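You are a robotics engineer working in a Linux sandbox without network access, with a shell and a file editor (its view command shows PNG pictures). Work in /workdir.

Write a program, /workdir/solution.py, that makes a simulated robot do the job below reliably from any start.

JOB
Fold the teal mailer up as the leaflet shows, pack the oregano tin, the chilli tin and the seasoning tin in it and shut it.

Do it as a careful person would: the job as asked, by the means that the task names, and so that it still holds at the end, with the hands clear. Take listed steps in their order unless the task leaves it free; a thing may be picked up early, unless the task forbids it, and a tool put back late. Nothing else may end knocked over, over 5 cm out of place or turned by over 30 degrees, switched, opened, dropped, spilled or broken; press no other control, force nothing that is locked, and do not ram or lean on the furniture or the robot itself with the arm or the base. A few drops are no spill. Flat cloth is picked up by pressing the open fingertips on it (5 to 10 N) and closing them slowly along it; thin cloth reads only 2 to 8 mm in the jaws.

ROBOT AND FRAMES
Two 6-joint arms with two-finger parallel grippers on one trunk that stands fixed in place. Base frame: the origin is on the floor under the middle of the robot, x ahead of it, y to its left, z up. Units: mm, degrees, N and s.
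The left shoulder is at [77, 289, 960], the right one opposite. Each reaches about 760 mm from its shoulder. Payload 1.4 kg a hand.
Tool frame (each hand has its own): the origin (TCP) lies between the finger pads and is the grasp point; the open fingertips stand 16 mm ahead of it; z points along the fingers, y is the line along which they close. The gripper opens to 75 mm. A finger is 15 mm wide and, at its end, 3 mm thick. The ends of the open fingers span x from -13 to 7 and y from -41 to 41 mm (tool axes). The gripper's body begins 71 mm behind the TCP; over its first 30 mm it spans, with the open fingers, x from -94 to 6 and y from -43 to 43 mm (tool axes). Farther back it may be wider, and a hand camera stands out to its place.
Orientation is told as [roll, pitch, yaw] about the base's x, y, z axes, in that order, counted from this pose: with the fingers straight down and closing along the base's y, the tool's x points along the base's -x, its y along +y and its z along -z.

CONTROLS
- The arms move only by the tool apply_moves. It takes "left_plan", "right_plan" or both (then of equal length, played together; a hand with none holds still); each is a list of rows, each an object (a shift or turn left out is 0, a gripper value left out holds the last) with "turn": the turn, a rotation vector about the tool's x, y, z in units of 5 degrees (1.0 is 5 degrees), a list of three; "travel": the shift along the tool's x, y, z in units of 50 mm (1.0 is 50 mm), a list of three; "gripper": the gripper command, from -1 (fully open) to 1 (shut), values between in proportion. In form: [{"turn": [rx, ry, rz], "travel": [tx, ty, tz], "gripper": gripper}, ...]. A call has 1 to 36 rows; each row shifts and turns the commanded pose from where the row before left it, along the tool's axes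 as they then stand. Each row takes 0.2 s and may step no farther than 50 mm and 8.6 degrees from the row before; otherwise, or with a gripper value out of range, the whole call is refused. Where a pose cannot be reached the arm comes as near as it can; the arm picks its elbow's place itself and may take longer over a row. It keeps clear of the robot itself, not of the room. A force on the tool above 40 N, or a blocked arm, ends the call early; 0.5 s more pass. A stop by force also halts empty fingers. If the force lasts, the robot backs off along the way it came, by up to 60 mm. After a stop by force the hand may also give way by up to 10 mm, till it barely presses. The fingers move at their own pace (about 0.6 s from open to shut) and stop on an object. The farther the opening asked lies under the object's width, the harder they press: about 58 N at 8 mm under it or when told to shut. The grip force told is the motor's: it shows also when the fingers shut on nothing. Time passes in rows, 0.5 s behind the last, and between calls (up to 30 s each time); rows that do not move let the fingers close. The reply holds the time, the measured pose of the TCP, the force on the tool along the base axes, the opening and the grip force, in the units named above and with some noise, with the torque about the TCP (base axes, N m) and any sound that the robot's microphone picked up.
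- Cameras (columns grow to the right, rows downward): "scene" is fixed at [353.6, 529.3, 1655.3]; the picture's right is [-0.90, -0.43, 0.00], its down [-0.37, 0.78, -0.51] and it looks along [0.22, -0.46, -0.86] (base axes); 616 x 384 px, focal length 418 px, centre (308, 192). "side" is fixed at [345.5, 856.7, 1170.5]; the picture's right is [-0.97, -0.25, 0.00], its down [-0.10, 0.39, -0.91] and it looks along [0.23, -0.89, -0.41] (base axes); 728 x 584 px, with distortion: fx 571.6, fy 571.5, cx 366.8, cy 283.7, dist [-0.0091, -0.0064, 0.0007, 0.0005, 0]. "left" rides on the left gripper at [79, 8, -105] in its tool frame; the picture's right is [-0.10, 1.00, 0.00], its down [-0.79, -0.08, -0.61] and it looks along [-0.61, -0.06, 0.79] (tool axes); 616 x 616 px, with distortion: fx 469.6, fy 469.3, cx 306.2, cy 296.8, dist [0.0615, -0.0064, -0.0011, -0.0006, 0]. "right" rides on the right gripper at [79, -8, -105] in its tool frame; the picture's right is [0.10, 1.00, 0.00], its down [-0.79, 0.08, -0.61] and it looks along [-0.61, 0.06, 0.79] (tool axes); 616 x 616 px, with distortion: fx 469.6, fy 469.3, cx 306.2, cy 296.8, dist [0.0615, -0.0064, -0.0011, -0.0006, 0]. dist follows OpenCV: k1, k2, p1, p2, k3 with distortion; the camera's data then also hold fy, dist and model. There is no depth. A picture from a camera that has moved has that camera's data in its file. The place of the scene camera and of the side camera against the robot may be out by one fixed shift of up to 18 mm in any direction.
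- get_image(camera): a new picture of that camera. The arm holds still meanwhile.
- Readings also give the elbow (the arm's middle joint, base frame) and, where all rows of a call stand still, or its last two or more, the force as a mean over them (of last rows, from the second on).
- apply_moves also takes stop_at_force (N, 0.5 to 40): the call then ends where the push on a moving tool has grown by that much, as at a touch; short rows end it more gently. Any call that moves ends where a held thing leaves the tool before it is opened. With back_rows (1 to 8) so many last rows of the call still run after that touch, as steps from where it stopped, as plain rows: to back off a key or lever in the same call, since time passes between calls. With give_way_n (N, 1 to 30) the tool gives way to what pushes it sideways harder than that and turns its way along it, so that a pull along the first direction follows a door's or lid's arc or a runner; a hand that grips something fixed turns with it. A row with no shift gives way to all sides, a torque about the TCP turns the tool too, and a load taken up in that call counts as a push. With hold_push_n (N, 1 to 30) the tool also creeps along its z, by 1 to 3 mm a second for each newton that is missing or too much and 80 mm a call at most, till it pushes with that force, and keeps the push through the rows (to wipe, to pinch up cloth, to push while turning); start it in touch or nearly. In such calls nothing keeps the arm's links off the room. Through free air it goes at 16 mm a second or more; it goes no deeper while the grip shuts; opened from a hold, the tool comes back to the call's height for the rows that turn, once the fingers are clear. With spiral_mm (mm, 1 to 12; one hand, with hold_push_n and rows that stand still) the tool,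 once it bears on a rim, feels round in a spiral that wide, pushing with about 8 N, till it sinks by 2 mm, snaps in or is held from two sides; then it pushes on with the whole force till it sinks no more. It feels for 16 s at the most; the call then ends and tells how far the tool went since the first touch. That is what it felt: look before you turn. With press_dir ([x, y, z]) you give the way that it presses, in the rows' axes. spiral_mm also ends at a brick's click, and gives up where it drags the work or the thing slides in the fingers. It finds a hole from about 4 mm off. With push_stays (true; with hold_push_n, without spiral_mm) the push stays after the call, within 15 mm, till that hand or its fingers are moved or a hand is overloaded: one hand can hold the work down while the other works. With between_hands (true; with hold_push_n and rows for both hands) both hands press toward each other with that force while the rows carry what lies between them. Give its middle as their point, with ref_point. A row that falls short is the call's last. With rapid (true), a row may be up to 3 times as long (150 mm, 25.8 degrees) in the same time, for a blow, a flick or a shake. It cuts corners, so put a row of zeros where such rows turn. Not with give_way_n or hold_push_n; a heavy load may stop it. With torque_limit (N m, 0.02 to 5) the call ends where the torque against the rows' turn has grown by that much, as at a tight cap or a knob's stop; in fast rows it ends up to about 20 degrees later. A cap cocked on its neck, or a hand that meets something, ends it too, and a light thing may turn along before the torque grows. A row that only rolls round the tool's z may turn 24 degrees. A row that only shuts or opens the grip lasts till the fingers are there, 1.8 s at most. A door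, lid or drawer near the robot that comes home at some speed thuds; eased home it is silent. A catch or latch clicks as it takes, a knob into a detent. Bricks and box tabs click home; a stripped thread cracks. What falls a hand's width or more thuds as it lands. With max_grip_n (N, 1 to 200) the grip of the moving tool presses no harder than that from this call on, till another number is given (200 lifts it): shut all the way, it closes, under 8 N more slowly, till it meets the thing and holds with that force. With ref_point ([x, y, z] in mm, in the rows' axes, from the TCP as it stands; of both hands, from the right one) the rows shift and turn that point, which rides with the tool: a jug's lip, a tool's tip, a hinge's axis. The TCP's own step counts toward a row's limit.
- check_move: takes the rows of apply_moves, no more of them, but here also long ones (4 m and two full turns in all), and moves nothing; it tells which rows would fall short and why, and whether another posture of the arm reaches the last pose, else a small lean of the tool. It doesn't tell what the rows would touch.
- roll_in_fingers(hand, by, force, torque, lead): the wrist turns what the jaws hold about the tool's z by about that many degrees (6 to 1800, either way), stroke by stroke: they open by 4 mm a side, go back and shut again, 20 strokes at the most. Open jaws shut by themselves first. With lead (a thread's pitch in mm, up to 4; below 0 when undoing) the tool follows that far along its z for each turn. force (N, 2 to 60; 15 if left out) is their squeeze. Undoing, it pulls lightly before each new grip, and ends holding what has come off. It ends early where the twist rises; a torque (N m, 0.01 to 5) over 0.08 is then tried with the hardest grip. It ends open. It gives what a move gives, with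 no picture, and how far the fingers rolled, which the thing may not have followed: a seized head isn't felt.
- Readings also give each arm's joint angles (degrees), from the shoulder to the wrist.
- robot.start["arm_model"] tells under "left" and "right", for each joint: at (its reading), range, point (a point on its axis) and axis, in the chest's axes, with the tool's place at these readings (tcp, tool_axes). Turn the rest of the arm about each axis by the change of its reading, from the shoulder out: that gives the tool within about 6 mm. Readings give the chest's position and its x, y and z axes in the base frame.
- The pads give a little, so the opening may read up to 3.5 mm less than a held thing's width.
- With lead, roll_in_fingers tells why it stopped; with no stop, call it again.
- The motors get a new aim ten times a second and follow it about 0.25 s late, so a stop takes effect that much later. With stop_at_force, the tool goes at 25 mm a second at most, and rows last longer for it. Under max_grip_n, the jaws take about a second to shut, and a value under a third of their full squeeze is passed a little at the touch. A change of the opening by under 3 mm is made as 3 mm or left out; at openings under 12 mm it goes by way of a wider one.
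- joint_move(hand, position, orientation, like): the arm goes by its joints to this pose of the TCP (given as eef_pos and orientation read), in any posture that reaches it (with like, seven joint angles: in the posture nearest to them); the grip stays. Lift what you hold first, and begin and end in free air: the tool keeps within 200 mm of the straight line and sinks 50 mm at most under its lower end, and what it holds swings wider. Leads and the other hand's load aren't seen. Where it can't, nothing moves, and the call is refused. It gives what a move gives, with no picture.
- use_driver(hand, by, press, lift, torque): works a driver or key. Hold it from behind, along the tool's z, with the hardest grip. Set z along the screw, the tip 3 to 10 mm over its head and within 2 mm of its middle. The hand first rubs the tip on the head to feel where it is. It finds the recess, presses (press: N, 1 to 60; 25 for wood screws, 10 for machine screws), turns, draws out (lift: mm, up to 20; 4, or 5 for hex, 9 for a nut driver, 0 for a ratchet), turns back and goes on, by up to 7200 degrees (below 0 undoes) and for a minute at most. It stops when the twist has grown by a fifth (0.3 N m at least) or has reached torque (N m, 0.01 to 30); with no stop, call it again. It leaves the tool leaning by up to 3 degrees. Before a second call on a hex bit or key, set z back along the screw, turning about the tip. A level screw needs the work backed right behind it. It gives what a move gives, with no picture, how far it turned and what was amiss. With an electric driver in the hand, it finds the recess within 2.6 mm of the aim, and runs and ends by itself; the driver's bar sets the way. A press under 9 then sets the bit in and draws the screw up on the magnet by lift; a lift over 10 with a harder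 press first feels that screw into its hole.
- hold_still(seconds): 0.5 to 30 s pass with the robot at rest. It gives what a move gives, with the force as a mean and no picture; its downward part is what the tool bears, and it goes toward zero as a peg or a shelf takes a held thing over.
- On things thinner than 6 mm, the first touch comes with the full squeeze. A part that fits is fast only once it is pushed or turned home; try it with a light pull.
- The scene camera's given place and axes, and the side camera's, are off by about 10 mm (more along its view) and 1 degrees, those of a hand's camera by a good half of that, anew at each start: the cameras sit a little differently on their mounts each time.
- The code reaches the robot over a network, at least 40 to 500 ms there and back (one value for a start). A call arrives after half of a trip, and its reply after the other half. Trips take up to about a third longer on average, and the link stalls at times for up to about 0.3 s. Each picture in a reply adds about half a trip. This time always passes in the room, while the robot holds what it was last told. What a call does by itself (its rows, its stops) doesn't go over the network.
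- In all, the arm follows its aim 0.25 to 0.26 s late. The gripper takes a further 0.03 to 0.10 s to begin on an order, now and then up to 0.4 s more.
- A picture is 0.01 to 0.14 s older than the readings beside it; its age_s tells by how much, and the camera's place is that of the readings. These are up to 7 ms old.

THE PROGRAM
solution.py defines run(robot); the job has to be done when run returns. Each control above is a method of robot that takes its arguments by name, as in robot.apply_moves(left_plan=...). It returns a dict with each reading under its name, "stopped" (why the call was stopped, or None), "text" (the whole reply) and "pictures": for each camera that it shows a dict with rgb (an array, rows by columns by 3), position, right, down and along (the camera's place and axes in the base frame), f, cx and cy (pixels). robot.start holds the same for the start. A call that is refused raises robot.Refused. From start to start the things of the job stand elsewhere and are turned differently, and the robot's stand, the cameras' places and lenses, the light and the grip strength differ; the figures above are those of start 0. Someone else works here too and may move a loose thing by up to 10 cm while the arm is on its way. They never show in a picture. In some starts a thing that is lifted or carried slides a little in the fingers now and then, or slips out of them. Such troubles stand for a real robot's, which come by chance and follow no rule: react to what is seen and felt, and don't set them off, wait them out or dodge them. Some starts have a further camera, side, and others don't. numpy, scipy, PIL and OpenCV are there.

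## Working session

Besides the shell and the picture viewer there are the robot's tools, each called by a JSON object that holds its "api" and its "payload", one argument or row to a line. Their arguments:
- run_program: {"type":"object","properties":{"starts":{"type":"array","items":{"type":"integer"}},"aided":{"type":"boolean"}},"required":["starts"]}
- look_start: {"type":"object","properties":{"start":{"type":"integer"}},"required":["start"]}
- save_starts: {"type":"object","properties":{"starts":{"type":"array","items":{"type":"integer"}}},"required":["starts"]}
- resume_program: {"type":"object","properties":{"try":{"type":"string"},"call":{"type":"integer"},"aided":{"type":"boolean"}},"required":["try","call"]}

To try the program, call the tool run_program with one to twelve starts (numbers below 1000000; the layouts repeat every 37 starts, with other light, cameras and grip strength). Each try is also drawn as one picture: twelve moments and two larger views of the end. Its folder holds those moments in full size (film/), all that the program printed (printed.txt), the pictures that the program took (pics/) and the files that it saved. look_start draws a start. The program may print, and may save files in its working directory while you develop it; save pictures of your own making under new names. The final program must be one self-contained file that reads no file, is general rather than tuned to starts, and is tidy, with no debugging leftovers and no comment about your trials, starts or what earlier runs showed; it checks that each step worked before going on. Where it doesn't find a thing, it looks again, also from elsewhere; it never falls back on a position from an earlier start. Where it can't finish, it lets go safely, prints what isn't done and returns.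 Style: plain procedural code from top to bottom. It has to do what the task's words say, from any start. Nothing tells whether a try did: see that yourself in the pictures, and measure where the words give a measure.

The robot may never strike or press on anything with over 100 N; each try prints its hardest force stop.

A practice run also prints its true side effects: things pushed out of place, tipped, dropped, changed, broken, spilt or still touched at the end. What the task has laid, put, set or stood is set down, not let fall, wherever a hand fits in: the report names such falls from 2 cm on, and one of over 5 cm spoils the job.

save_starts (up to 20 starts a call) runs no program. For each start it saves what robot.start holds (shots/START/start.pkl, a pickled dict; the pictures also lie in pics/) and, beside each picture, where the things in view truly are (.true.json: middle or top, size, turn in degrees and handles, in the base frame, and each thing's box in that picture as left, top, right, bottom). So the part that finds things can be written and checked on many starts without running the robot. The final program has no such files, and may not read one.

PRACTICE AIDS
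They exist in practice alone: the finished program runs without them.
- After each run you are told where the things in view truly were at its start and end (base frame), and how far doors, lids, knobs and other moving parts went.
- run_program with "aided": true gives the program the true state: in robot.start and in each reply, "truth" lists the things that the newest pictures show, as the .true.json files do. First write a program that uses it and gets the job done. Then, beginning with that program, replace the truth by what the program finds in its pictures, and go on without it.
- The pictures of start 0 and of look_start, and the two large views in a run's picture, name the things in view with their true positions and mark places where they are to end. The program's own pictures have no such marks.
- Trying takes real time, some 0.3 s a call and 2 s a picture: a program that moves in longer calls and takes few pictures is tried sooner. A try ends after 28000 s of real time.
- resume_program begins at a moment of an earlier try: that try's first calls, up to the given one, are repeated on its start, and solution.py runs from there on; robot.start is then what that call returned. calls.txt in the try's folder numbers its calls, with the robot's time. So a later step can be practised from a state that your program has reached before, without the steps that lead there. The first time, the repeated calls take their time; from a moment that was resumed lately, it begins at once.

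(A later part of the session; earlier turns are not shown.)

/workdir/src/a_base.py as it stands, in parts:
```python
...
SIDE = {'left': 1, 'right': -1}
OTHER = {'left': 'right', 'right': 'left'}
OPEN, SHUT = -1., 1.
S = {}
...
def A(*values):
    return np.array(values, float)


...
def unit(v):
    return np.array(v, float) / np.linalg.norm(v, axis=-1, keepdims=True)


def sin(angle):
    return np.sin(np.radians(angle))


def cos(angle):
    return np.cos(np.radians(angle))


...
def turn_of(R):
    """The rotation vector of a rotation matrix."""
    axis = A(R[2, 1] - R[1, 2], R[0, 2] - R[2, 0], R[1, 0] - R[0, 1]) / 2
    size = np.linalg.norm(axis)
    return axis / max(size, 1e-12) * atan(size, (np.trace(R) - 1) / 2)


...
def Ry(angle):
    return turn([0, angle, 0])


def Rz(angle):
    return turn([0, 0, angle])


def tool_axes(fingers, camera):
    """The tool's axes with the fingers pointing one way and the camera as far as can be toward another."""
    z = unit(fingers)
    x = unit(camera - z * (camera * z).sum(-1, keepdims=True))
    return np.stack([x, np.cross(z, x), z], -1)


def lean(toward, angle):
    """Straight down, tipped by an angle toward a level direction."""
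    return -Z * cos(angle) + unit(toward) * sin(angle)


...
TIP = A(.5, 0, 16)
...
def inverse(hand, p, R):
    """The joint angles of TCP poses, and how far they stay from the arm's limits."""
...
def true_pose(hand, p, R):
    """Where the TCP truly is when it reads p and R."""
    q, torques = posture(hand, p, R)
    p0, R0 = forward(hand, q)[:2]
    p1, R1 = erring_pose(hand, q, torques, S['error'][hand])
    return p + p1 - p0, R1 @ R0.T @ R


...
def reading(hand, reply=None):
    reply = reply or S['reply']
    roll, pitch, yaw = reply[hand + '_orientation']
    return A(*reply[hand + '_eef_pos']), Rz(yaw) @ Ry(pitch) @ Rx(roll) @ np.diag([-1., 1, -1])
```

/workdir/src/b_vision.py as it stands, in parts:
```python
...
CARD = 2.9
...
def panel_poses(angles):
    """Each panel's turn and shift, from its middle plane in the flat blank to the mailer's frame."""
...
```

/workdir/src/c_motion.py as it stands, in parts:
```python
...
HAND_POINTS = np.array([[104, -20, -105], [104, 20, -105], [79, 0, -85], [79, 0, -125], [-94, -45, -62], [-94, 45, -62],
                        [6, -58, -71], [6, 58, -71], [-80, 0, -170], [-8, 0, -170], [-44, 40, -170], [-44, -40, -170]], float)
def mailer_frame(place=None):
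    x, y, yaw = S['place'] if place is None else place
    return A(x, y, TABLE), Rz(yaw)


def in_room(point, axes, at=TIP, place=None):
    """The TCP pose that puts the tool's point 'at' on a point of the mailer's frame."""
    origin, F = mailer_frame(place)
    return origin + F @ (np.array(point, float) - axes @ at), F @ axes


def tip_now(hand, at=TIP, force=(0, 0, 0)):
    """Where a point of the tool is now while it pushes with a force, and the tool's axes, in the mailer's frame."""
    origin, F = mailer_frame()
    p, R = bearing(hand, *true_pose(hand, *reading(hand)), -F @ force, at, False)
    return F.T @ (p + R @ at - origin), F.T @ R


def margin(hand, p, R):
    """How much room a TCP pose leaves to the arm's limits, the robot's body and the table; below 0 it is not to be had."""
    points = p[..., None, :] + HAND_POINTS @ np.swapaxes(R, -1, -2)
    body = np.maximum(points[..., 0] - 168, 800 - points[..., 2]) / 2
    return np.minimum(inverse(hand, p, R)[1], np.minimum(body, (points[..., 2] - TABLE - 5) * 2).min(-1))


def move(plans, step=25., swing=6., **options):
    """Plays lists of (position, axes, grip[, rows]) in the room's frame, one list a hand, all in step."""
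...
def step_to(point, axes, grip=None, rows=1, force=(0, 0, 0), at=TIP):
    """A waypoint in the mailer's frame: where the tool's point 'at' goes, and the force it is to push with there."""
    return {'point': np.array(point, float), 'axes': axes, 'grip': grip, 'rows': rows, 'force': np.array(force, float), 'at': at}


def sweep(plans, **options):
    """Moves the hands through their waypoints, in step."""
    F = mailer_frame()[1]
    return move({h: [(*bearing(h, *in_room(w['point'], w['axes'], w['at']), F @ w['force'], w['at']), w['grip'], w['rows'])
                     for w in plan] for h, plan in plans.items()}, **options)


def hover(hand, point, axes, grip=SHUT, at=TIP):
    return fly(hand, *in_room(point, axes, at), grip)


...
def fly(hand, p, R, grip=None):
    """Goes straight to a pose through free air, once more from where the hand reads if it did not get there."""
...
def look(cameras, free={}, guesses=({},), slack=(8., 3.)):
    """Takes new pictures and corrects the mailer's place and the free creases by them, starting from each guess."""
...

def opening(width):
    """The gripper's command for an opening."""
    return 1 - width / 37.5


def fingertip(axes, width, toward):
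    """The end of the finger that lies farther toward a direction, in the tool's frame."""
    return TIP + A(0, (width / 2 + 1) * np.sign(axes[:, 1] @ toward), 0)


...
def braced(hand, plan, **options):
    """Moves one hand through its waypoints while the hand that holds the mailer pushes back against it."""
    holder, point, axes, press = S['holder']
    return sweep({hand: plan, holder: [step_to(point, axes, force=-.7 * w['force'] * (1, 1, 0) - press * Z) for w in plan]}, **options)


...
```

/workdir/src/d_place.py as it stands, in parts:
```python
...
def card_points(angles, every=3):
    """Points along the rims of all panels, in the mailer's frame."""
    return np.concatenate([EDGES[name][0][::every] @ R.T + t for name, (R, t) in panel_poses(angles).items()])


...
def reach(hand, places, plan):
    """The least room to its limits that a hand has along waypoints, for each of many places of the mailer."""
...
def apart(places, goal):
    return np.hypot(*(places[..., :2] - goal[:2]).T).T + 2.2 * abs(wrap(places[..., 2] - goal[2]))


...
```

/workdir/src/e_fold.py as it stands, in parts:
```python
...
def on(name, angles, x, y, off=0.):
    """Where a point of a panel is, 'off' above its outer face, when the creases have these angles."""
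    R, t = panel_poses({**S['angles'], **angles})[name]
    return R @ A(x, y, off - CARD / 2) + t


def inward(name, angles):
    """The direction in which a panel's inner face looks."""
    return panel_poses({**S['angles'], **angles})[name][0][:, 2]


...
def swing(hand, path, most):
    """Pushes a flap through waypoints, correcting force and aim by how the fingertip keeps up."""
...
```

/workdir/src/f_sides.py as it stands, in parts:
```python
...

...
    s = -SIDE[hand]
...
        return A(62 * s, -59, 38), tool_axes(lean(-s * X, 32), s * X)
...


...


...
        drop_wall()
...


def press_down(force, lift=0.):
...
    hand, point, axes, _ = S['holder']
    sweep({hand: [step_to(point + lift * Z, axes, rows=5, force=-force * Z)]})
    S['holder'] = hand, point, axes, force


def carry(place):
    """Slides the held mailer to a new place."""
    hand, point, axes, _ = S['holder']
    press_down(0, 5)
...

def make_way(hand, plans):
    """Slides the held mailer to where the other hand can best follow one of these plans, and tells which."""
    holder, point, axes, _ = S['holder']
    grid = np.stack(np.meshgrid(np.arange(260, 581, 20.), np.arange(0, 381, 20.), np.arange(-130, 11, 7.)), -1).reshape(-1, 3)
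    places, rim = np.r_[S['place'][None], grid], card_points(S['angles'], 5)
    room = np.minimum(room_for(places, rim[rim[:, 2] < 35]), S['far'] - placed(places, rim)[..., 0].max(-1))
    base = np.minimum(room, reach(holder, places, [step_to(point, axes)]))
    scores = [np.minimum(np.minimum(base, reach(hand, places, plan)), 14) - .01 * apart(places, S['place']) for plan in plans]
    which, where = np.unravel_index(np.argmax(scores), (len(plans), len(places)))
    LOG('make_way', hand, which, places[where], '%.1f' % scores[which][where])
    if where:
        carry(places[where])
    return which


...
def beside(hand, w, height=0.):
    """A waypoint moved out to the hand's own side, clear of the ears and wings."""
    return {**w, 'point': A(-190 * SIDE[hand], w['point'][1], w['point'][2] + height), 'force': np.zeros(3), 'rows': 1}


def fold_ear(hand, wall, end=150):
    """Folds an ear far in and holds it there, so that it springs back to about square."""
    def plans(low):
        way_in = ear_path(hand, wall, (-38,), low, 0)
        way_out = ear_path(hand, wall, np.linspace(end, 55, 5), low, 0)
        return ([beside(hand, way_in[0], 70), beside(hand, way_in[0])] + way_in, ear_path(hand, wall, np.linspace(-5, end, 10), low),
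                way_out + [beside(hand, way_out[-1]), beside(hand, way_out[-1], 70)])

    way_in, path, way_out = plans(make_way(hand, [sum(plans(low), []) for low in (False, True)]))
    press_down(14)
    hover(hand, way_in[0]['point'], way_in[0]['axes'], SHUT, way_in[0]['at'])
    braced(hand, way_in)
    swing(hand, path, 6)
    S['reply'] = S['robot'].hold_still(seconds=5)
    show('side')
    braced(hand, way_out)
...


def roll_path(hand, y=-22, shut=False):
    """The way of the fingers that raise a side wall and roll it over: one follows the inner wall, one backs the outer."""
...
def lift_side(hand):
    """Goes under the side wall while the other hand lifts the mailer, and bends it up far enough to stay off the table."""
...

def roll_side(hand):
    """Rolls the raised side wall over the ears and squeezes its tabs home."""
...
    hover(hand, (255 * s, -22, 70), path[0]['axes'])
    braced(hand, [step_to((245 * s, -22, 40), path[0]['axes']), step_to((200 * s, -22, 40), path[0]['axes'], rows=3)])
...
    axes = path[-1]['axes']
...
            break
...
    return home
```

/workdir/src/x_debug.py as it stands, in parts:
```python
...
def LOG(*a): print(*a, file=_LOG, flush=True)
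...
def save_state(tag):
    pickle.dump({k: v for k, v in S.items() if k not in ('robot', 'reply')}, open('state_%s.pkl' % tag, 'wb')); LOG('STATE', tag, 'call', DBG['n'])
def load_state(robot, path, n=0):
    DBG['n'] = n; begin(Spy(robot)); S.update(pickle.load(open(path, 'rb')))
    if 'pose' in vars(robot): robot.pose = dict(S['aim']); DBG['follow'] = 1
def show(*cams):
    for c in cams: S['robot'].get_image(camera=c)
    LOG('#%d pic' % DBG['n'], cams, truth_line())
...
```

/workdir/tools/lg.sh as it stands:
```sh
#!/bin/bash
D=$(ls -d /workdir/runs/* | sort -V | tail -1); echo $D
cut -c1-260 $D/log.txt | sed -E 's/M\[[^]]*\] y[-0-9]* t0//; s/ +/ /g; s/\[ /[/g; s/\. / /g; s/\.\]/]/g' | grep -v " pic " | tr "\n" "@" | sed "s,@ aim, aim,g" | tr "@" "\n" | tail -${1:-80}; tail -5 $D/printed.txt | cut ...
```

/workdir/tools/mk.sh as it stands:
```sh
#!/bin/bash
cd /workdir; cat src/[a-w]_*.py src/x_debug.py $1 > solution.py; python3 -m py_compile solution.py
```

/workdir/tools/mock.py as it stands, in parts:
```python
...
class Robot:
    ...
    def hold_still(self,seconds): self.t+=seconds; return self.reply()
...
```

```bash
cd /workdir
python3 - <<'E'
import re
p='/workdir/src/f_sides.py'; t=open(p).read()
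a=t.index('def gripping_pose'); b=t.index('def make_way')
t=t[:a]+'''def gripping_pose(hand, wall):
    """Where and how a hand holds the front wall or the side wall at its own end."""
    s = -SIDE[hand]
    if wall == 'front':
        return A(62 * s, -59, 38), tool_axes(lean(-s * X, 32), s * X)
    return A(95 * s, -12, 34), tool_axes(lean(Y, 22), -Y)


def follow_holder():
    """Takes the mailer's place from where the hand that holds it has got to."""
    hand, point, axes, force = S['holder']
    tip, now = tip_now(hand, force=-force * Z)
    spin, (origin, F) = turn_of(now @ axes.T)[2], mailer_frame()
    S['place'] = np.r_[(origin + F @ (tip - Rz(spin) @ point))[:2], S['place'][2] + spin]


def grip_wall(hand, wall):
    """Takes a standing wall between the fingers; the other hand then lets go of the mailer."""
    point, axes = gripping_pose(hand, wall)
    top = on('front', {}, point[0], -112, CARD / 2) * (1, 1, 0) + point[2] * Z if wall == 'front' else point
    hover(hand, top + 60 * Z, axes, opening(40))
    sweep({hand: [step_to(top, axes, rows=5), step_to(point, axes, opening(16), rows=4), step_to(point, axes, SHUT, rows=4)]})
    miss = (tip_now(hand)[0] - point) * (1, 1, 0)
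    if 'holder' in S:
        drop_wall()
    S['holder'] = hand, point + miss - miss @ axes[:, 1] * axes[:, 1], axes, 0
    S['angles'].update({'front': 90} if wall == 'front' else {})
    follow_holder()


def press_down(force, lift=0.):
    """Presses the held mailer on the table, or lifts it."""
    hand, point, axes, _ = S['holder']
    sweep({hand: [step_to(point + lift * Z, axes, rows=5, force=-force * Z)]})
    S['holder'] = hand, point, axes, force


def carry(place):
    """Slides the held mailer to a new place."""
    hand, point, axes, _ = S['holder']
    press_down(0, 5)
    count = int(apart(S['place'], place) / 25) + 1
    move({hand: [(*in_room(point + 5 * Z, axes, place=way), None, 2) for way in np.linspace(S['place'], place, count + 1)[1:]]})
    S['place'] = np.array(place, float)
    follow_holder()


def drop_wall():
    """Lets go of the wall that is held."""
    press_down(0)
    hand, point, axes, _ = S.pop('holder')
    sweep({hand: [step_to(point, axes, opening(34), rows=3), step_to(point + 75 * Z, axes)]})


'''+t[b:]
a=t.index('def roll_side')
t=t[:a]+'''def roll_side(hand):
    """Rolls the raised side wall over the ears and squeezes its tabs home."""
    s, side, path = -SIDE[hand], hand[0].upper(), roll_path(hand)[1:]
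    hover(hand, (255 * s, -22, 70), path[0]['axes'])
    braced(hand, [step_to((245 * s, -22, 40), path[0]['axes']), step_to((200 * s, -22, 40), path[0]['axes'], rows=3)])
    swing(hand, path, 7)
    axes = path[-1]['axes']
    for attempt in range(3):
        braced(hand, [step_to((85 * s, -22, 20), axes, opening(38), 3), step_to((85 * s, -22, 7), axes, None, 5, -(5 + 2 * attempt) * Z)])
        for width in (22, 12, 0):
            braced(hand, [step_to(((101 - max(width, 12) / 2) * s, -22, 8), axes, opening(width), 4)])
        if S['reply'][hand + '_width'] < 12:
            break
    home = 7.5 < S['reply'][hand + '_width'] < 12
    braced(hand, [step_to((95 * s, -22, 8), axes, opening(34), 3), step_to((96 * s, -22, 100), axes)])
    S['angles'].update({'outer ' + side: 90, 'top ' + side: 80, 'inner ' + side: 100})
    return home
'''
t=t.replace("""    braced(hand, way_out)
""","""    braced(hand, way_out)
    S['angles'][wall + ' ear ' + hand[0].upper()] = 86
""")
open(p,'w').write(t)
E
cat > exp/e23.py <<'E'


def run(robot):
    load_state(robot, '/workdir/runs/040_start12/state_a.pkl', 280)
    S['angles'].update({'outer R': 90, 'top R': 80, 'inner R': 100, 'front ear R': 90, 'back ear R': 90, 'back': 83})
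    grip_wall('right', 'side'); show('side'); save_state('a')
    fold_ear('left', 'back'); fold_ear('left', 'front'); show('side'); save_state('b')
    lift_side('left'); show('side'); save_state('c')
    LOG('home', roll_side('left')); show('side', 'left'); save_state('d')
E
tools/mk.sh exp/e23.py; python3 tools/mock.py 12 | tail -8; grep -E "make_way|reach" /tmp/mock/log.txt | cut -c1-200
```

```text
sim time 96.60000000000008 calls 71
make_way left 0 [400. 140. -81.] 13.5
make_way left 0 [400. 140. -81.] 14.0
make_way left 0 [400. 140. -81.] 14.0
```

{"api": "resume_program", "payload": {
  "try": "runs/040_start12",
  "call": 280,
  "aided": true
}}

```text
start 12: the program ran to its end; ended at 658 s after 73 calls; force stops 0; side effects: gift right side is still touched; gift right inner is still touched; picture: runs/041_start12/film.png
truly, at the start (base frame, mm): teal mailer middle [379.0, 58.0, 741.0], turned -66.0 degrees; oregano tin middle [316.0, -319.0, 753.0], turned -66.0 degrees; teal mailer inside top [383.0, 60.0, 743.0], turned -66.0 degrees; chilli tin middle [390.0, -296.0, 753.0], turned -83.0 degrees; seasoning tin middle [465.0, -273.0, 753.0], turned -69.0 degrees; teal mailer front wall middle [297.0, 21.0, 741.0], turned to 0.0 degrees (shut 90.0, open 0.0); teal mailer left front ear middle [248.0, 132.0, 741.0], turned to -0.0 degrees (shut 90.0, open 0.0); teal mailer left outer wall middle [326.0, 177.0, 741.0], turned to -0.0 degrees (shut 90.0, open 0.0); teal mailer right front ear middle [348.0, -89.0, 741.0], turned to -0.0 degrees (shut 90.0, open 0.0); teal mailer left wall top middle [312.0, 209.0, 741.0], turned to 0.0 degrees (shut 90.0, open 0.0); narrow packing tray middle [390.0, -296.0, 745.0], turned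 -73.0 degrees; teal mailer right outer wall middle [433.0, -60.0, 741.0], turned to -0.0 degrees (shut 90.0, open 0.0); teal mailer back wall middle [462.0, 96.0, 741.0], turned to -0.0 degrees (shut 90.0, open 0.0); teal mailer left inner wall middle [297.0, 240.0, 741.0], turned to 0.0 degrees (shut 90.0, open 0.0); teal mailer left back ear middle [411.0, 206.0, 741.0], turned to 0.0 degrees (shut 90.0, open 0.0); teal mailer right wall top middle [447.0, -92.0, 741.0], turned to 0.0 degrees (shut 90.0, open 0.0)
truly, at the end (base frame, mm): teal mailer middle [401.0, 124.0, 741.0], turned -82.0 degrees; oregano tin middle [316.0, -319.0, 753.0], turned -66.0 degrees; teal mailer inside top [405.0, 125.0, 743.0], turned -82.0 degrees; chilli tin middle [390.0, -296.0, 753.0], turned -83.0 degrees; seasoning tin middle [465.0, -273.0, 753.0], turned -69.0 degrees; teal mailer right wall top middle [414.0, 31.0, 805.0], turned to 79.7 degrees (shut 90.0, open 0.0); teal mailer right inner wall middle [413.0, 33.0, 775.0], turned to 100.6 degrees (shut 90.0, open 0.0); teal mailer right outer wall middle [414.0, 27.0, 773.0], turned to 90.4 degrees (shut 90.0, open 0.0); teal mailer right front ear middle [381.0, 26.0, 772.0], turned to 90.0 degrees (shut 90.0, open 0.0); teal mailer left wall top middle [388.0, 218.0, 805.0], turned to 79.9 degrees (shut 90.0, open 0.0); teal mailer left inner wall middle [388.0, 215.0, 775.0], turned to 99.3 degrees (shut 90.0, open 0.0); teal mailer left outer wall middle [387.0, 222.0, 773.0], turned to 89.6 degrees (shut 90.0, open 0.0); teal mailer left front ear middle [355.0, 214.0, 772.0], turned to 89.5 degrees (shut 90.0, open 0.0); teal mailer left back ear middle [422.0, 223.0, 773.0], turned to 89.5 degrees (shut 90.0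, open 0.0); teal mailer left lid wing middle [477.0, 246.0, 855.0], turned to -1.4 degrees (shut 90.0, open 0.0); teal mailer front wall middle [342.0, 116.0, 773.0], turned to 89.3 degrees (shut 90.0, open 0.0)
truly, parts that move: teal mailer front wall turns from 90 (shut) to 0 (open) degrees: 0 at the start, 0 to 91.2 on the way, 89.3 at the end; teal mailer left front ear turns from 90 (shut) to 0 (open) degrees: -0 at the start, -5.9 to 163.9 on the way, 89.5 at the end; teal mailer left outer wall turns from 90 (shut) to 0 (open) degrees: -0 at the start, -0 to 90.4 on the way, 89.6 at the end; teal mailer right front ear turns from 90 (shut) to 0 (open) degrees: -0 at the start, -0 to 91.4 on the way, 90 at the end; teal mailer left wall top turns from 90 (shut) to 0 (open) degrees: 0 at the start, 0 to 99.4 on the way, 79.9 at the end; teal mailer right outer wall turns from 90 (shut) to 0 (open) degrees: -0 at the start, -0 to 90.4 on the way, 90.4 at the end; teal mailer back wall turns from 90 (shut) to 0 (open) degrees: -0 at the start, -0 to 87.5 on the way, 87.5 at the end; teal mailer left inner wall turns from 90 (shut) to 0 (open) degrees: 0 at the start, 0 to 108.7 on the way, 99.3 at the end
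```

```bash
cd /workdir && tools/lg.sh 200 | sed -E 's/ aim \[[^]]*\]//; s/(beR|feR|inR|outR|topR)[=~][-0-9]* //g' | cut -c1-210
```

```text
/workdir/runs/041_start12
#281 t531 R[96.9 -12.5 89.5] F[-8 4 1] w40 | beL=-10 feL=-6 front=90 
#282 t535 R[92.8 -12.1 36.8] F[1 -1 1] w9 | back=83 beL~-10 feL=-6 front=90 
#283 t537 L[-63.5 -61.1 40.2] F[1 1 3] w3 | back=83 beL~-10 feL=-6 front=90 
#284 t540 L[-61.6 -59.8 108.7] F[-1 0 -2] w34 | back=83 beL~-10 feL=-6 front=90 
STATE a call 285
make_way left 0 [400 140 -81] 13.5
#286 t542 R[95.7 -13.3 37.8] F[2 -0 -0] w9 | back=84 beL~-10 feL=-6 front=90 
#287 t544 R[96.9 20.6 38.4] F[4 -3 1] w9 | M[408 133 743] y-82 t1 back=84 beL~-10 feL=-6 front=90 
#288 t546 R[95 -15.6 33.2] F[-1 -0 14] w9 | back=84 beL~-10 feL=-6 front=90 
#289 t552 L[-186.2 86.1 94.7] F[1 -3 0] w0 | back=84 beL=-10 feL~-6 front=90 
#290 t554 L[-121 82 18.8] F[-0 -7 0] w0 R[95.1 -15.3 33.4] F[-4 2 15] w9 | back~84 beL=-10 feL~-6 front=90 
#291 t556 L[-137.3 62.8 19.1] F[-1 5 -1] w0 R[95.5 -14.7 33.7] F[0 -0 16] w9 | back~84 beL=6 feL~-6 front=90  f 0.9 lag -3.4 [-0.2 3.6 4 ]
#292 t557 L[-138.7 56 20.8] F[-1 6 -3] w0 R[94.8 -15 33.9] F[-3 4 14] w9 | back~84 beL=13 feL~-6 front=90  f 0.4 lag 0.7 [-0.5 -0.7 2.2]
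#293 t558 L[-137.1 46.7 22.2] F[-0 3 -1] w0 R[94.6 -15.1 33.3] F[0 -0 15] w9 | back~84 beL=22 feL~-6 front=90  f 0.8 lag 3.5 [1.4 -3.1 1.2]
#294 t559 L[-130.8 33.2 23.7] F[-1 6 -2] w0 R[94 -15.2 33.6] F[0 -0 16] w9 | back~84 beL=41 feL=-6 front~90  f 1.7 lag 1.5 [2 -0.1 0 ]
#295 t561 L[-119.7 23.3 24 ] F[-2 2 -1] w0 R[94.2 -14.9 33.8] F[-1 0 13] w9 | back~84 beL=62 feL=-6 front~90  f 2.3 lag -0.8 [0.3 2.4 0.1]
#296 t562 L[-109 22 23.9] F[-1 -4 0] w0 R[92.2 -16.6 33 ] F[6 -6 14] w9 | back~84 beL=78 feL=-6 front~90  f 2.4 lag 0.8 [0.8 -0 0.5]
#297 t563 L[-95.5 23.7 25.2] F[-2 -3 1] w0 R[91.9 -16.6 33.1] F[1 -1 15] w9 | back~84 beL=100 feL=-6 front=90  f 2.8 lag -0.9 [-0.6 -1.8 -0.7]
#298 t564 L[-85.5 26.7 25.7] F[-3 -3 1] w0 R[92.3 -17.2 33.4] F[-1 2 14] w9 | back=84 beL=116 feL=-6 front~90 wL=-3  f 2.9 lag 0.4 [1.1 -1.5 -1.3]
#299 t566 L[-76.6 35.6 26.4] F[-3 -4 1] w0 R[92.6 -17.2 33 ] F[2 -1 13] w9 | back=84 beL=130 feL=-6 front~90 wL=-9  f 3.3 lag -0.3 [2.7 -3.5 -2.1]
#300 t567 L[-66.5 45.5 26.1] F[-3 -10 2] w0 R[93.7 -17.5 32.7] F[2 -0 14] w9 | back=83 beL=148 feL~-6 front=90 wL=-14  f 3.5 lag -2.5 [2.7 -4.5 -1.2]
#303 t577 L[-192 30.9 92.4] F[1 -1 -2] w0 R[95.5 -15 33 ] F[0 1 16] w9 | back=84 beL=86 feL~-6 front=90 
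make_way left 0 [397.7 138.7 -81.1] 14.0
#304 t580 R[95.5 -15 33 ] F[-0 -0 14] w9 | back=84 beL=86 feL~-6 front=90 
#305 t581 L[-182.9 -83.1 94.7] F[-2 4 -1] w0 | back=84 beL~86 feL=-6 front=90 
#306 t583 L[-124.3 -87.1 20 ] F[-1 2 -1] w0 R[95.6 -15 33 ] F[-2 0 15] w9 | back=84 beL~86 feL=-6 front=90 
#307 t585 L[-132.2 -62.1 22.8] F[1 -4 1] w0 R[95.3 -15.8 32.8] F[-1 0 13] w9 | back~84 beL=86 feL=6 front=90  f 0.9 lag -4.9 [2.1 -4.8 3.1]
#308 t586 L[-134.5 -57.8 25 ] F[3 -6 2] w0 R[95 -15.3 33 ] F[-0 -2 14] w9 | back~84 beL=86 feL=9 front=90  f 0.1 lag 3.4 [0.9 3.3 0.1]
#309 t587 L[-133.2 -45.1 25.2] F[0 -7 2] w0 R[94.4 -16.6 32.7] F[2 -4 14] w9 | back~84 beL=86 feL=22 front=91  f 1.0 lag 3.2 [-0.6 4.1 -1.1]
#310 t588 L[-127.9 -31.9 24.7] F[0 -7 2] w0 R[93.8 -16.7 32.7] F[5 -5 15] w9 | back~84 beL=86 feL=39 front=91  f 1.9 lag 0.6 [-0.9 1.9 -0.9]
#311 t590 L[-119.5 -24.8 24.8] F[-2 -3 1] w0 R[93.5 -16.1 32.8] F[2 -3 14] w9 | back~84 beL=86 feL=56 front=91  f 2.3 lag 1.0 [0.1 2 -0.6]
#312 t591 L[-109.4 -21.1 24.1] F[-2 -2 2] w0 R[93.4 -15.7 33.2] F[-0 1 14] w9 | back~84 beL=86 feL=74 front=91  f 2.8 lag 1.7 [1.3 2.2 0.3]
#313 t592 L[-96.2 -19 23.9] F[-1 0 -1] w0 R[93.6 -15.3 33.5] F[1 -3 14] w9 | back~84 beL=86 feL=96 front=91  f 3.3 lag 0.1 [0.2 0.5 0.5]
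#314 t593 L[-84.6 -24.9 23.5] F[-1 5 -2] w0 R[93.4 -14.9 33.8] F[-1 1 14] w9 | back~84 beL=86 feL=117 front=91  f 3.6 lag -1.1 [0.1 2.7 0.8]
#315 t595 L[-75.5 -35.6 21.7] F[-2 4 -1] w0 R[94.2 -14.5 33.2] F[2 -5 16] w9 | back=84 beL=86 feL=142 front=91  f 3.7 lag -3.6 [1.2 6.5 2.2]
#316 t596 L[-68.2 -45.4 20.4] F[-2 2 -1] w0 R[95.6 -13.7 33.3] F[2 -4 16] w9 | back=84 beL=86 feL=164 front=90  f 3.4 lag -5.4 [1.8 7.1 3.2]
#319 t606 L[-195 -26.3 89.8] F[1 -2 -1] w0 R[95.6 -15 33.1] F[0 -1 14] w9 | back=84 beL~86 feL~164 front=90 
STATE b call 320
make_way left 0 [397.7 138.7 -81.1] 14.0
#321 t610 L[-262.8 -24.8 69.7] F[0 1 0] w0 | back=84 beL~86 feL~164 front=90 lid=-22 
#322 t612 R[98.9 -13 60.9] F[-6 6 -2] w9 | M[407 128 763] y-82 t1 back=86 beL~86 feL~164 front=90 lid=-22 heard: click, click
#323 t615 L[-219.3 -27.4 2.2] F[-6 5 -5] w0 | M[407 129 764] y-82 t1 back=87 beL~86 feL~164 front=90 lid~-22 
#324 t616 R[102.6 -24.8 33.1] F[6 -7 14] w9 | back=88 beL~86 feL~164 front=90 lid~-22 outL=2 
#325 t618 L[-217.1 -26.3 16.9] F[-5 -1 -3] w0 R[102.8 -24.6 33.1] F[2 -2 15] w9 | back=88 beL~86 feL~164 front=90 inL=3 lid~-22 outL=5 topL=4  f 1.3 lag 6.3 [7.5 4.1 4.6]
#326 t619 L[-197.9 -22.9 55 ] F[2 -5 2] w0 R[101.9 -25.4 33.3] F[8 -8 14] w9 | back=88 beL~86 feL~164 front=90 inL=11 lid~-22 outL=18 topL=12  f 2.4 lag 0.9 [0.8 0.5 0.5]
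#327 t620 L[-175.2 -23.1 79.8] F[-5 5 -2] w0 R[101.5 -25.3 33.4] F[5 -6 16] w9 | back~88 beL~86 feL=96 front=90 inL=9 lid~-22 outL=36 topL=10  f 2.7 lag -1.6 [-2.2 0.7 0.5]
#328 t622 L[-149 -21.7 97.7] F[-2 0 -3] w0 R[101.4 -24.8 34.1] F[-1 2 14] w9 | back~88 beL~86 feL=96 front=90 inL=8 lid~-22 outL=52 topL=9  f 2.6 lag -3.4 [-3.5 -0.6 0 ]
#329 t623 L[-120.2 -19.7 103.9] F[-5 8 -3] w0 R[101.6 -24.9 33.9] F[-0 1 14] w9 | back~88 beL=87 feL=96 front~90 inL=7 lid~-22 outL=69 topL=8  f 2.1 lag -4.2 [-3.8 -2.4 3.1]
#330 t626 L[-255.2 -21.4 59.9] F[0 -0 -1] w0 R[102.7 -24.5 33.4] F[4 -5 17] w9 | back=88 beL~87 feL~96 front=90 lid=-22 outL~69 
STATE c call 331
#332 t627 L[-254.4 -22.8 65.9] F[-0 -0 -2] w0 | back=88 beL~87 feL~96 front=90 lid=-22 outL~69 
#333 t629 L[-202.8 -21.6 36.6] F[-4 4 -2] w0 R[102.8 -24.5 33.5] F[1 -3 14] w9 | back=88 beL~87 feL~96 front=90 lid~-22 outL=32 
#334 t630 L[-196.7 -21.7 57.3] F[-1 1 -1] w0 R[101.9 -25.3 33.3] F[4 -3 15] w9 | back=88 beL~87 feL~96 front=90 lid~-22 outL=32  f 1.5 lag -2.1 [-0.5 -0.6 -2.2]
#335 t632 L[-178 -22.2 79.3] F[-2 2 -1] w0 R[102 -25.3 33.5] F[3 -3 14] w9 | back=88 beL~87 feL~96 front=90 lid~-22 outL=42  f 1.3 lag 0.6 [0.3 0 0.7]
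#336 t633 L[-162.8 -22.4 85.6] F[-4 4 -2] w30 R[101.8 -25.2 33.5] F[3 -2 14] w9 | back~88 beL=86 feL=96 front=90 inL=2 lid~-22 outL=56 topL=3  f 1.5 lag 0.3 [0.2 0.2 0.7]
#337 t634 L[-145 -22.9 83.8] F[-2 -0 0] w60 R[101.9 -25.2 33.6] F[6 -7 12] w9 | back~88 beL=87 feL=96 front=90 inL=4 lid~-22 outL=70 topL=5  f 1.8 lag 0.2 [0.4 0.7 1.4]
#338 t636 L[-114.8 -23.3 82.8] F[-3 4 -2] w60 R[102 -25.1 33.5] F[3 -4 14] w9 | back~88 beL=89 feL=96 front~90 inL=4 lid~-22 outL=86 topL=5  f 2.0 lag -2.2 [-0.4 1.3 3.9]
#339 t637 L[-91.7 -21.9 80.4] F[-3 2 1] w48 R[102 -25 33.6] F[-0 0 14] w9 | back~88 beL=90 feL=96 front~90 inL=13 lid~-22 outL=90 topL=18  f 1.8 lag 0.7 [5.8 -0.1 4 ]
#340 t638 L[-82.3 -21.9 70.5] F[-3 3 1] w57 R[102.9 -24.6 33.3] F[5 -7 12] w9 | back~88 beL=90 feL=96 front~90 inL=13 lid~-22 outL=90 topL=45  f 2.3 lag -0.1 [2.1 -0.2 0.9]
#341 t639 L[-78.9 -22 63.3] F[-2 -2 3] w57 R[101.9 -24.9 33.7] F[1 -1 13] w9 | back~88 beL=90 feL=96 front~90 inL=12 lid~-22 outL=90 topL=64  f 2.9 lag 1.7 [0.8 0 -1.5]
#342 t640 L[-76.3 -21.9 54.5] F[-1 2 2] w54 R[101.9 -24.9 33.7] F[0 -0 14] w9 | back~88 beL=90 feL=96 front=90 inL=11 lid~-22 outL=90 topL=85  f 3.4 lag 1.6 [-1.9 -0 -2.2]
#343 t642 L[-76.6 -21.9 46.9] F[-2 -4 4] w49 R[101.9 -24.6 33.8] F[-2 2 15] w9 | back~88 beL=90 feL=96 front=90 inL=13 lid~-22 outL=90 topL=99  f 3.5 lag 3.4 [-3.4 -0.1 -4.4]
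#344 t643 L[-77.6 -22 41.4] F[-1 -4 5] w42 R[102 -24.6 33.7] F[0 1 13] w9 | back~88 beL=90 feL=96 front=90 inL=28 lid~-22 outL=90 topL=99  f 3.7 lag 5.8 [-5.6 -0 -7.4]
#345 t644 L[-80 -20.9 33.9] F[0 -4 5] w33 R[101.4 -24.9 33.6] F[2 -2 13] w9 | back~88 beL=90 feL=95 front=90 inL=45 lid~-22 outL=90 topL=99  f 3.8 lag 4.3 [-7.5 -1 -6.5]
#346 t646 L[-81.3 -20.1 30.6] F[2 -1 4] w23 R[101.1 -24.6 33.9] F[-0 0 16] w9 | back~88 beL=90 feL=94 front=90 inL=57 lid~-22 outL=90 topL=99  f 3.6 lag 3.1 [-10.9 -1.7 -7.8]
#347 t648 L[-80.3 -15.1 13.6] F[-0 -2 8] w38 R[102.2 -24.6 33.1] F[3 -4 14] w9 | back~88 beL=90 feL=93 front=90 inL=57 lid~-22 outL=90 topL=98 
#348 t650 L[-81.4 -15.1 13.9] F[1 2 2] w23 R[102.3 -24.5 33.2] F[3 -3 17] w9 | back~88 beL=89 feL=90 front=90 inL=74 lid~-22 outL=89 topL=90 
#349 t652 L[-85.8 -14.8 15.9] F[1 0 -0] w10 R[102.3 -22.4 36.9] F[-1 2 1] w9 | back~88 beL=90 feL=90 front=90 inL=109 lid~-22 outL=90 topL=70 stopped in row 4 (left hand): the held thing 
#350 t654 L[-88.9 -13.8 14.5] F[2 -0 2] w9 R[100.4 -24.3 33.2] F[1 -0 17] w9 | back~88 beL=90 feL=90 front=89 inL=103 lid~-22 outL=90 topL=77 
#351 t657 L[-96 -24.8 94.2] F[0 1 -2] w34 R[100.4 -24.3 33.2] F[2 -0 16] w9 | back~88 beL=90 feL=90 front=89 inL=100 lid~-22 outL=90 topL=80 
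home True
STATE d call 353
```

```bash
cd /workdir
cat tools/clear.py | head -60; cat > src/h_lid.py <<'E'


# ---------------------------------------------------------------- the lid

def wing_path(hand, angles, load=1.):
    """The way of the fingers that fold a wing: one follows the wing, the other comes to back the lid."""
    s, name = -SIDE[hand], 'wing ' + hand[0].upper()
    tilt = panel_poses(S['angles'])['lid'][0]
    axes = tool_axes(tilt @ A(-s * sin(66), -cos(66), 0), s * X)
    path = []
    for angle in angles:
        width = 60 if angle < 95 else 37 * sin(angle) + np.interp(angle, (95, 125), (16, 4.2))
        normal = inward(name, {name: angle})
        force = load * (2 + angle / 35) * (normal if angle < 95 else -s * X * sin(angle))
        path.append(step_to(on(name, {name: angle}, 124 * s, 174, -1.5), axes, opening(width), 2, force, fingertip(axes, width, tilt[:, 2])))
    return path


def fold_wing(hand, end=155):
    """Folds a wing far in and holds it there, so that it springs back to about square."""
    path = wing_path(hand, np.r_[np.arange(5, 130, 15), np.linspace(135, end, 3)])
    first, way_out = wing_path(hand, (-45,), 0)[0], wing_path(hand, np.linspace(end, 60, 6), 0)
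    way_in, way_out = [beside(hand, first, 30), first], way_out + [beside(hand, way_out[-1], 30)]
    make_way(hand, [way_in + path + way_out])
    press_down(12)
    hover(hand, way_in[0]['point'], first['axes'], first['grip'], first['at'])
    braced(hand, way_in)
    swing(hand, path, 8)
    S['reply'] = S['robot'].hold_still(seconds=8)
    show('side')
    braced(hand, way_out)
    S['angles']['wing ' + hand[0].upper()] = 88


def tuck_path(hand, angles, slant, grip, out=0., load=0.):
    """The way of the fingers that hold the tuck flap by a corner and bend it."""
    s, path = -SIDE[hand], []
    for angle in angles:
        tilt = panel_poses({**S['angles'], 'tuck': angle})['tuck'][0]
        axes = tool_axes(tilt @ A(-s * sin(slant), -cos(slant), 0), s * X)
        point = on('tuck', {'tuck': angle}, 50 * s, 258, CARD / 2) - out * axes[:, 2]
        path.append(step_to(point, axes, grip, 2, -load * min(angle / 30, 1) * inward('lid', {})))
    return path


def crease_tuck(hand, end=108):
    """Bends the tuck flap to about square, so that it stays well bent but springy."""
    def plans(slant):
        start = S['angles'].get('tuck', 0)
        return (tuck_path(hand, (start,), slant, opening(50), 65) + tuck_path(hand, (start,), slant, opening(50)),
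                tuck_path(hand, (start, start, *np.linspace(start, end, 10)), slant, SHUT, load=2),
                tuck_path(hand, np.linspace(end, 58, 5), slant, SHUT) + tuck_path(hand, (58, 58), slant, opening(40)) + tuck_path(hand, (58,), slant, None, 65))

    slants = (30, 45, 60)
    way_in, path, way_out = plans(slants[make_way(hand, [sum(plans(slant), []) for slant in slants])])
    press_down(12)
    hover(hand, way_in[0]['point'], way_in[0]['axes'], way_in[0]['grip'])
    braced(hand, way_in + path)
    S['reply'] = S['robot'].hold_still(seconds=3)
    show('side')
    braced(hand, way_out)
    S['angles']['tuck'] = 58


def lid_at(slope, tuck):
    """The creases' angles when the lid is so far forward of upright."""
    return {'lid': slope + 90 - S['angles']['back'], 'tuck': tuck}


def on_lid(hand, slope, reach, force, off=0.):
    """A waypoint with the fingertips on the lid, so far from its hinge."""
    s, angles = -SIDE[hand], lid_at(slope, 90)
    axes = Rz(s * np.interp(slope, (10, 60), (30, 5))) @ tool_axes(lean(-s * X, np.interp(slope, (10, 60), (52, 36))), -Y)
    normal = inward('lid', angles)
    return step_to(on('lid', angles, 32 * s, 122 + reach, -2 - off), axes, SHUT, 2, force * (normal - .3 * sin(2 * slope) * np.cross(normal, X) * -1))


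def closing_path(hand, stages):
    """The way of a fingertip on the tuck flap that brings the lid down, with the other hand bearing on the lid."""
    s, path = -SIDE[hand], []
    for slope, tuck in stages:
        angles, help = lid_at(slope, tuck), np.interp(slope, (12, 45), (0, 7))
        point = on('tuck', angles, 32 * s, 268, -2)
        arms = [point - on(name, angles, 0, y, CARD / 2) for name, y in (('lid', 122), ('tuck', 236.2))]
        moments = np.interp(angles['lid'] - S['angles']['lid'], (0, 15, 110), (0, 120, 330)) - 32 * help, np.clip(5.5 * (tuck - S['angles']['tuck']), 15, 300)
        force = A(0, *np.linalg.solve([[-arm[2], arm[1]] for arm in arms], moments))
        axes = Rz(-s * np.interp(slope + tuck, (60, 175), (0, 50))) @ tool_axes(lean(-s * X, np.interp(slope + tuck, (60, 175), (30, 50))), -Y)
        path.append({**step_to(point, axes, SHUT, 2, force), 'other': on_lid(OTHER[hand], slope, 32, help) if slope > 12 else None})
    return path


def shut_lid(hand):
    """Brings the lid down with its wings and tuck flap inside the walls, and presses it home."""
    other, slope, tuck = OTHER[hand], S['angles']['back'] + S['angles']['lid'] - 90, S['angles']['tuck']
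    first = closing_path(hand, np.linspace((slope, tuck), (4, 98), 5))
    second = closing_path(hand, [(13, 100), (21, 102), (29, 104), (37, 106), (45, 109), (52, 112), (58, 112), (63, 112), (68, 109)])
    above = {**first[0], 'point': first[0]['point'] - 40 * inward('tuck', {}), 'force': np.zeros(3)}
    behind = on_lid(other, 4, 32, 0, 25)
    make_way(hand, [[above] + first + second], [[behind] + [w['other'] for w in second]])
    press_down(10)
    hover(hand, above['point'], above['axes'])
    swing(hand, first, 12); show('side')
    drop_wall()
    hover(other, behind['point'] + A(-120 * SIDE[other], 20, 70), behind['axes'])
    sweep({other: [behind]}); show('side'); save_state('m')
    swing(hand, second[:5], 12); show('side')
    swing(hand, second[5:], 12); show('side'); save_state('n')
    last = second[-1]
    sweep({hand: [step_to(last['point'] + A(0, -25, 12), last['axes'], rows=4), on_lid(hand, 69, 98, 0, 45)], other: [on_lid(other, 71, 32, 13)]}); show('side')
    sweep({h: [on_lid(h, slope, reach, force) for slope, force in ((70, 2), (77, 6), (84, 8), (90, 10), (92, 12))] for h, reach in ((hand, 98), (other, 32))})
    S['reply'] = S['robot'].hold_still(seconds=12); show('side')
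    sweep({h: [{**on_lid(h, 90, reach, 0, 3), 'rows': 4}, on_lid(h, 90, reach, 0, 70)] for h, reach in ((hand, 98), (other, 32))})
E
python3 - <<'E'
p='/workdir/src/f_sides.py'; t=open(p).read()
t=t.replace("return A(95 * s, -12, 34), tool_axes(lean(Y, 22), -Y)","return A(95 * s, -18, 40), tool_axes(lean(Y, 36), -Y)")
t=t.replace('''def make_way(hand, plans):
    """Slides the held mailer to where the other hand can best follow one of these plans, and tells which."""''','''def make_way(hand, plans, later=()):
    """Slides the held mailer to where a hand can best follow one of these plans, and the holder its later one; tells which."""''')
t=t.replace("base = np.minimum(room, reach(holder, places, [step_to(point, axes)]))","base = np.minimum(room, reach(holder, places, sum(later, [step_to(point, axes)])))")
t=t.replace("""    S['holder'] = hand, point, axes, force


def carry""","""    S['holder'] = hand, point, axes, force
    if not lift:
        follow_holder()


def carry""")
t=t.replace("""    S['place'] = np.array(place, float)
    follow_holder()
""","""    S['place'] = np.array(place, float)
    press_down(3)
""")
open(p,'w').write(t)
p='/workdir/src/c_motion.py'; t=open(p).read()
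t=t.replace('''    holder, point, axes, press = S['holder']
    return sweep({hand: plan, holder: [step_to(point, axes, force=-.7 * w['force'] * (1, 1, 0) - press * Z) for w in plan]}, **options)''','''    def against(w):
        _, point, axes, press = S['holder']
        return step_to(point, axes, force=-.7 * w['force'] * (1, 1, 0) - press * Z)

    return sweep({hand: plan, OTHER[hand]: [w.get('other') or against(w) for w in plan]}, **options)''')
t=t.replace('''def opening(width):''','''def hand_points(p, R):
    """Points of a hand and its wrist, for TCP poses."""
    return p[..., None, :] + np.r_[HAND_POINTS, [TIP, (-20, 0, -30), (-44, 0, -120), (-44, 0, -230)]] @ np.swapaxes(R, -1, -2)


def survey(hand, target, sight, distance=340., grip=SHUT):
    """Brings a hand's camera to look at a point of the mailer's frame, as nearly along a direction as the arms allow."""
    random, (origin, F) = np.random.default_rng(0), mailer_frame()
    sights = unit(F @ unit(sight) + random.normal(0, .22, (3000, 3)))
    R = tool_axes(sights, random.normal(size=(3000, 3))) @ Ry(24)
    p = origin + F @ target - distance * sights - R @ (79, 0, -105)
    points, others = hand_points(p, R), hand_points(*true_pose(OTHER[hand], *reading(OTHER[hand])))
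    clear = np.minimum(np.linalg.norm(points[:, :, None] - others, axis=-1).min((1, 2)) - 85, S['far'] - points[..., 0].max(1))
    clear = np.minimum(clear, np.linalg.norm(points[:, :, None] - origin - card_points(S['angles'], 8) @ F.T, axis=-1).min((1, 2)) - 45)
    turning = abs(inverse(hand, p, R)[0] - inverse(hand, *reading(hand))[0]).max(1)
    best = np.argmax(np.minimum(np.minimum(margin(hand, p, R), clear), 10) + 25 * sights @ F @ unit(sight) - .015 * turning)
    fly(hand, p[best], R[best], grip)


def opening(width):''')
open(p,'w').write(t)
E
cat > exp/e24.py <<'E'


def look_lid(hand, free):
    survey(hand, A(0, 50, 100), A(.5 * SIDE[hand], .45, -.75))
    return look([hand], free, slack=(4., 1.5))


def run(robot):
    load_state(robot, '/workdir/runs/041_start12/state_d.pkl', 353)
    S['angles'].update({'front ear L': 90, 'back ear L': 90, 'back': 86})
    press_down(3)
    look_lid('left', {'back': 2., 'lid': 8., 'tuck': 8., 'wing L': 4., 'wing R': 4.}); save_state('a')
    fold_wing('left'); show('side')
    look_lid('left', {'back': 2., 'lid': 8., 'wing L': 8.}); save_state('b')
    grip_wall('left', 'side'); show('side')
    look_lid('right', {'back': 2., 'lid': 8., 'wing R': 4.})
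    fold_wing('right'); show('side')
    look_lid('right', {'back': 2., 'lid': 8., 'wing R': 8., 'tuck': 5.}); save_state('c')
    if 'pose' in vars(robot):
        crease_tuck('right'); shut_lid('right')
E
tools/mk.sh exp/e24.py; python3 tools/mock.py 12 | tail -8; grep -E "make_way|reach|look" /tmp/mock/log.txt | cut -c1-200
```

```text
# offline clearance helpers; exec after env.py
def hand_cloud(width=0.):
    P = []; tag = []
    for h in (0, 4, 8, 14, 20, 30, 42, 55, 70, 78):
        x0 = np.interp(h, [0, 30, 55, 70, 78], [-5, -26, -45, -70, -93]); th = np.interp(h, [0, 28, 72, 85], [2, 6.5, 14, 28])
        for x in np.linspace(x0, 6, int((6 - x0) / 8) + 2):
            for s in (1, -1):
                for y in (width / 2, min(width / 2 + th, max(43, width / 2 + 4))): P.append((x, s * y, 16 - h)); tag.append('tip' if h < 15 else 'finger')
    for h in (84, 105):
        for x in np.linspace(-94, 6, 9):
            for y in np.linspace(-43, 43, 7): P.append((x, y, 16 - h)); tag.append('rail')
    for h in np.arange(110, 231, 15):
        for a in range(0, 360, 30): P.append((-44 + 31 * cos(a), 31 * sin(a), 16 - h)); tag.append('cyl')
    for x in (70, 88, 106):
        for y in (-27, 0, 27):
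            for h in (112, 135, 158): P.append((x, y, 16 - h)); tag.append('cam')
    for x in (15, 35, 55): P.append((x, 0, -130)); tag.append('cam')
    return np.array(P), np.array(tag)
def cloud(point, axes, width=0., at=TIP):
    P, tag = hand_cloud(width); return (P - at) @ axes.T + point, tag
def to_panels(P, angles):
    out = {}
    for name, (R, t) in panel_poses(angles).items():
        L = (P - t) @ R; o = np.float32(PANELS[name][3])
        d2 = np.array([max(0, -cv2.pointPolygonTest(o, (float(a), float(b)), True)) for a, b in L[:, :2]])
        out[name] = np.hypot(d2, L[:, 2]) - 1.45
    return out
def clash(point, axes, angles, width=0., at=TIP, skip=('tip',), under=8):
    P, tag = cloud(point, axes, width, at); keep = ~np.isin(tag, skip); res = []
    for name, d in to_panels(P[keep], angles).items():
        if d.min() < under: res.append('%s-%s %.0f' % (name, tag[keep][d.argmin()], d.min()))
    if P[keep, 2].min() < under: res.append('table %.0f' % P[keep, 2].min())
    return ', '.join(res)
def between(a, b):
    (P, t), (Q, u) = cloud(*a), cloud(*b); d = np.linalg.norm(P[:, None] - Q[None], axis=2); i, j = np.unravel_index(d.argmin(), d.shape)
    return '%s-%s %.0f' % (t[i], u[j], d.min())
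def marg(hand, point, axes, at=TIP, place=None):
    return float(margin(hand, *in_room(point, axes, at, place)))
call 84 right margin (-1.9, 1, [40.0, -1.0, 145.0, -11.0, 84.0, 79.0], [304.0, -14.0, 890.0])
call 85 right margin (-6.8, 1, [44.0, -0.0, 151.0, -21.0, 90.0, 86.0], [296.0, -10.0, 882.0])
call 87 right margin (-5.5, 0, [44.0, -0.0, 154.0, -26.0, 93.0, 88.0], [299.0, -16.0, 879.0])
call 88 right margin (-7.7, 1, [49.0, 4.0, 160.0, -38.0, 101.0, 94.0], [295.0, -16.0, 868.0])
call 89 right margin (-11.1, 1, [52.0, 8.0, 161.0, -45.0, 104.0, 97.0], [288.0, -10.0, 859.0])
call 90 right margin (-15.2, 1, [53.0, 12.0, 162.0, -50.0, 104.0, 98.0], [279.0, -7.0, 848.0])
call 92 right margin (-36.0, 3, [58.0, 2.0, 165.0, -39.0, 102.0, 100.0], [237.0, -10.0, 853.0])
sim time 161.80000000000007 calls 96
#356 look 14/179 moved [-3.6  0.4 -0. ] sd [3.6 2.  1.2] back=86(1.9) lid=-20(3.1) tuck=-2(6.6) wing L=-0(4.0) wing R=1(2.7) | 
make_way left 0 [400. 120. -60.] 13.4
#380 look 20/168 moved [-0.5 -3.6 -1.4] sd [2.6 3.8 0.9] back=86(1.9) lid=-16(3.2) wing L=88(8.0) | 
#387 look 9/205 moved [ 0.6 -1.  -0. ] sd [2.5 1.6 1.2] back=86(1.9) lid=-15(3.0) wing R=-0(3.9) | 
make_way right 0 [ 360.   80. -102.] 13.0
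#411 look 15/186 moved [ 3.6 -3.1 -0.5] sd [2.4 2.  1. ] back=86(1.4) lid=-21(2.6) wing R=88(8.0) tuck=-2(4.3) | 
make_way right 0 [ 340.  100. -123.] 13.1
make_way right 0 [360.   0. -88.] -10.2
```

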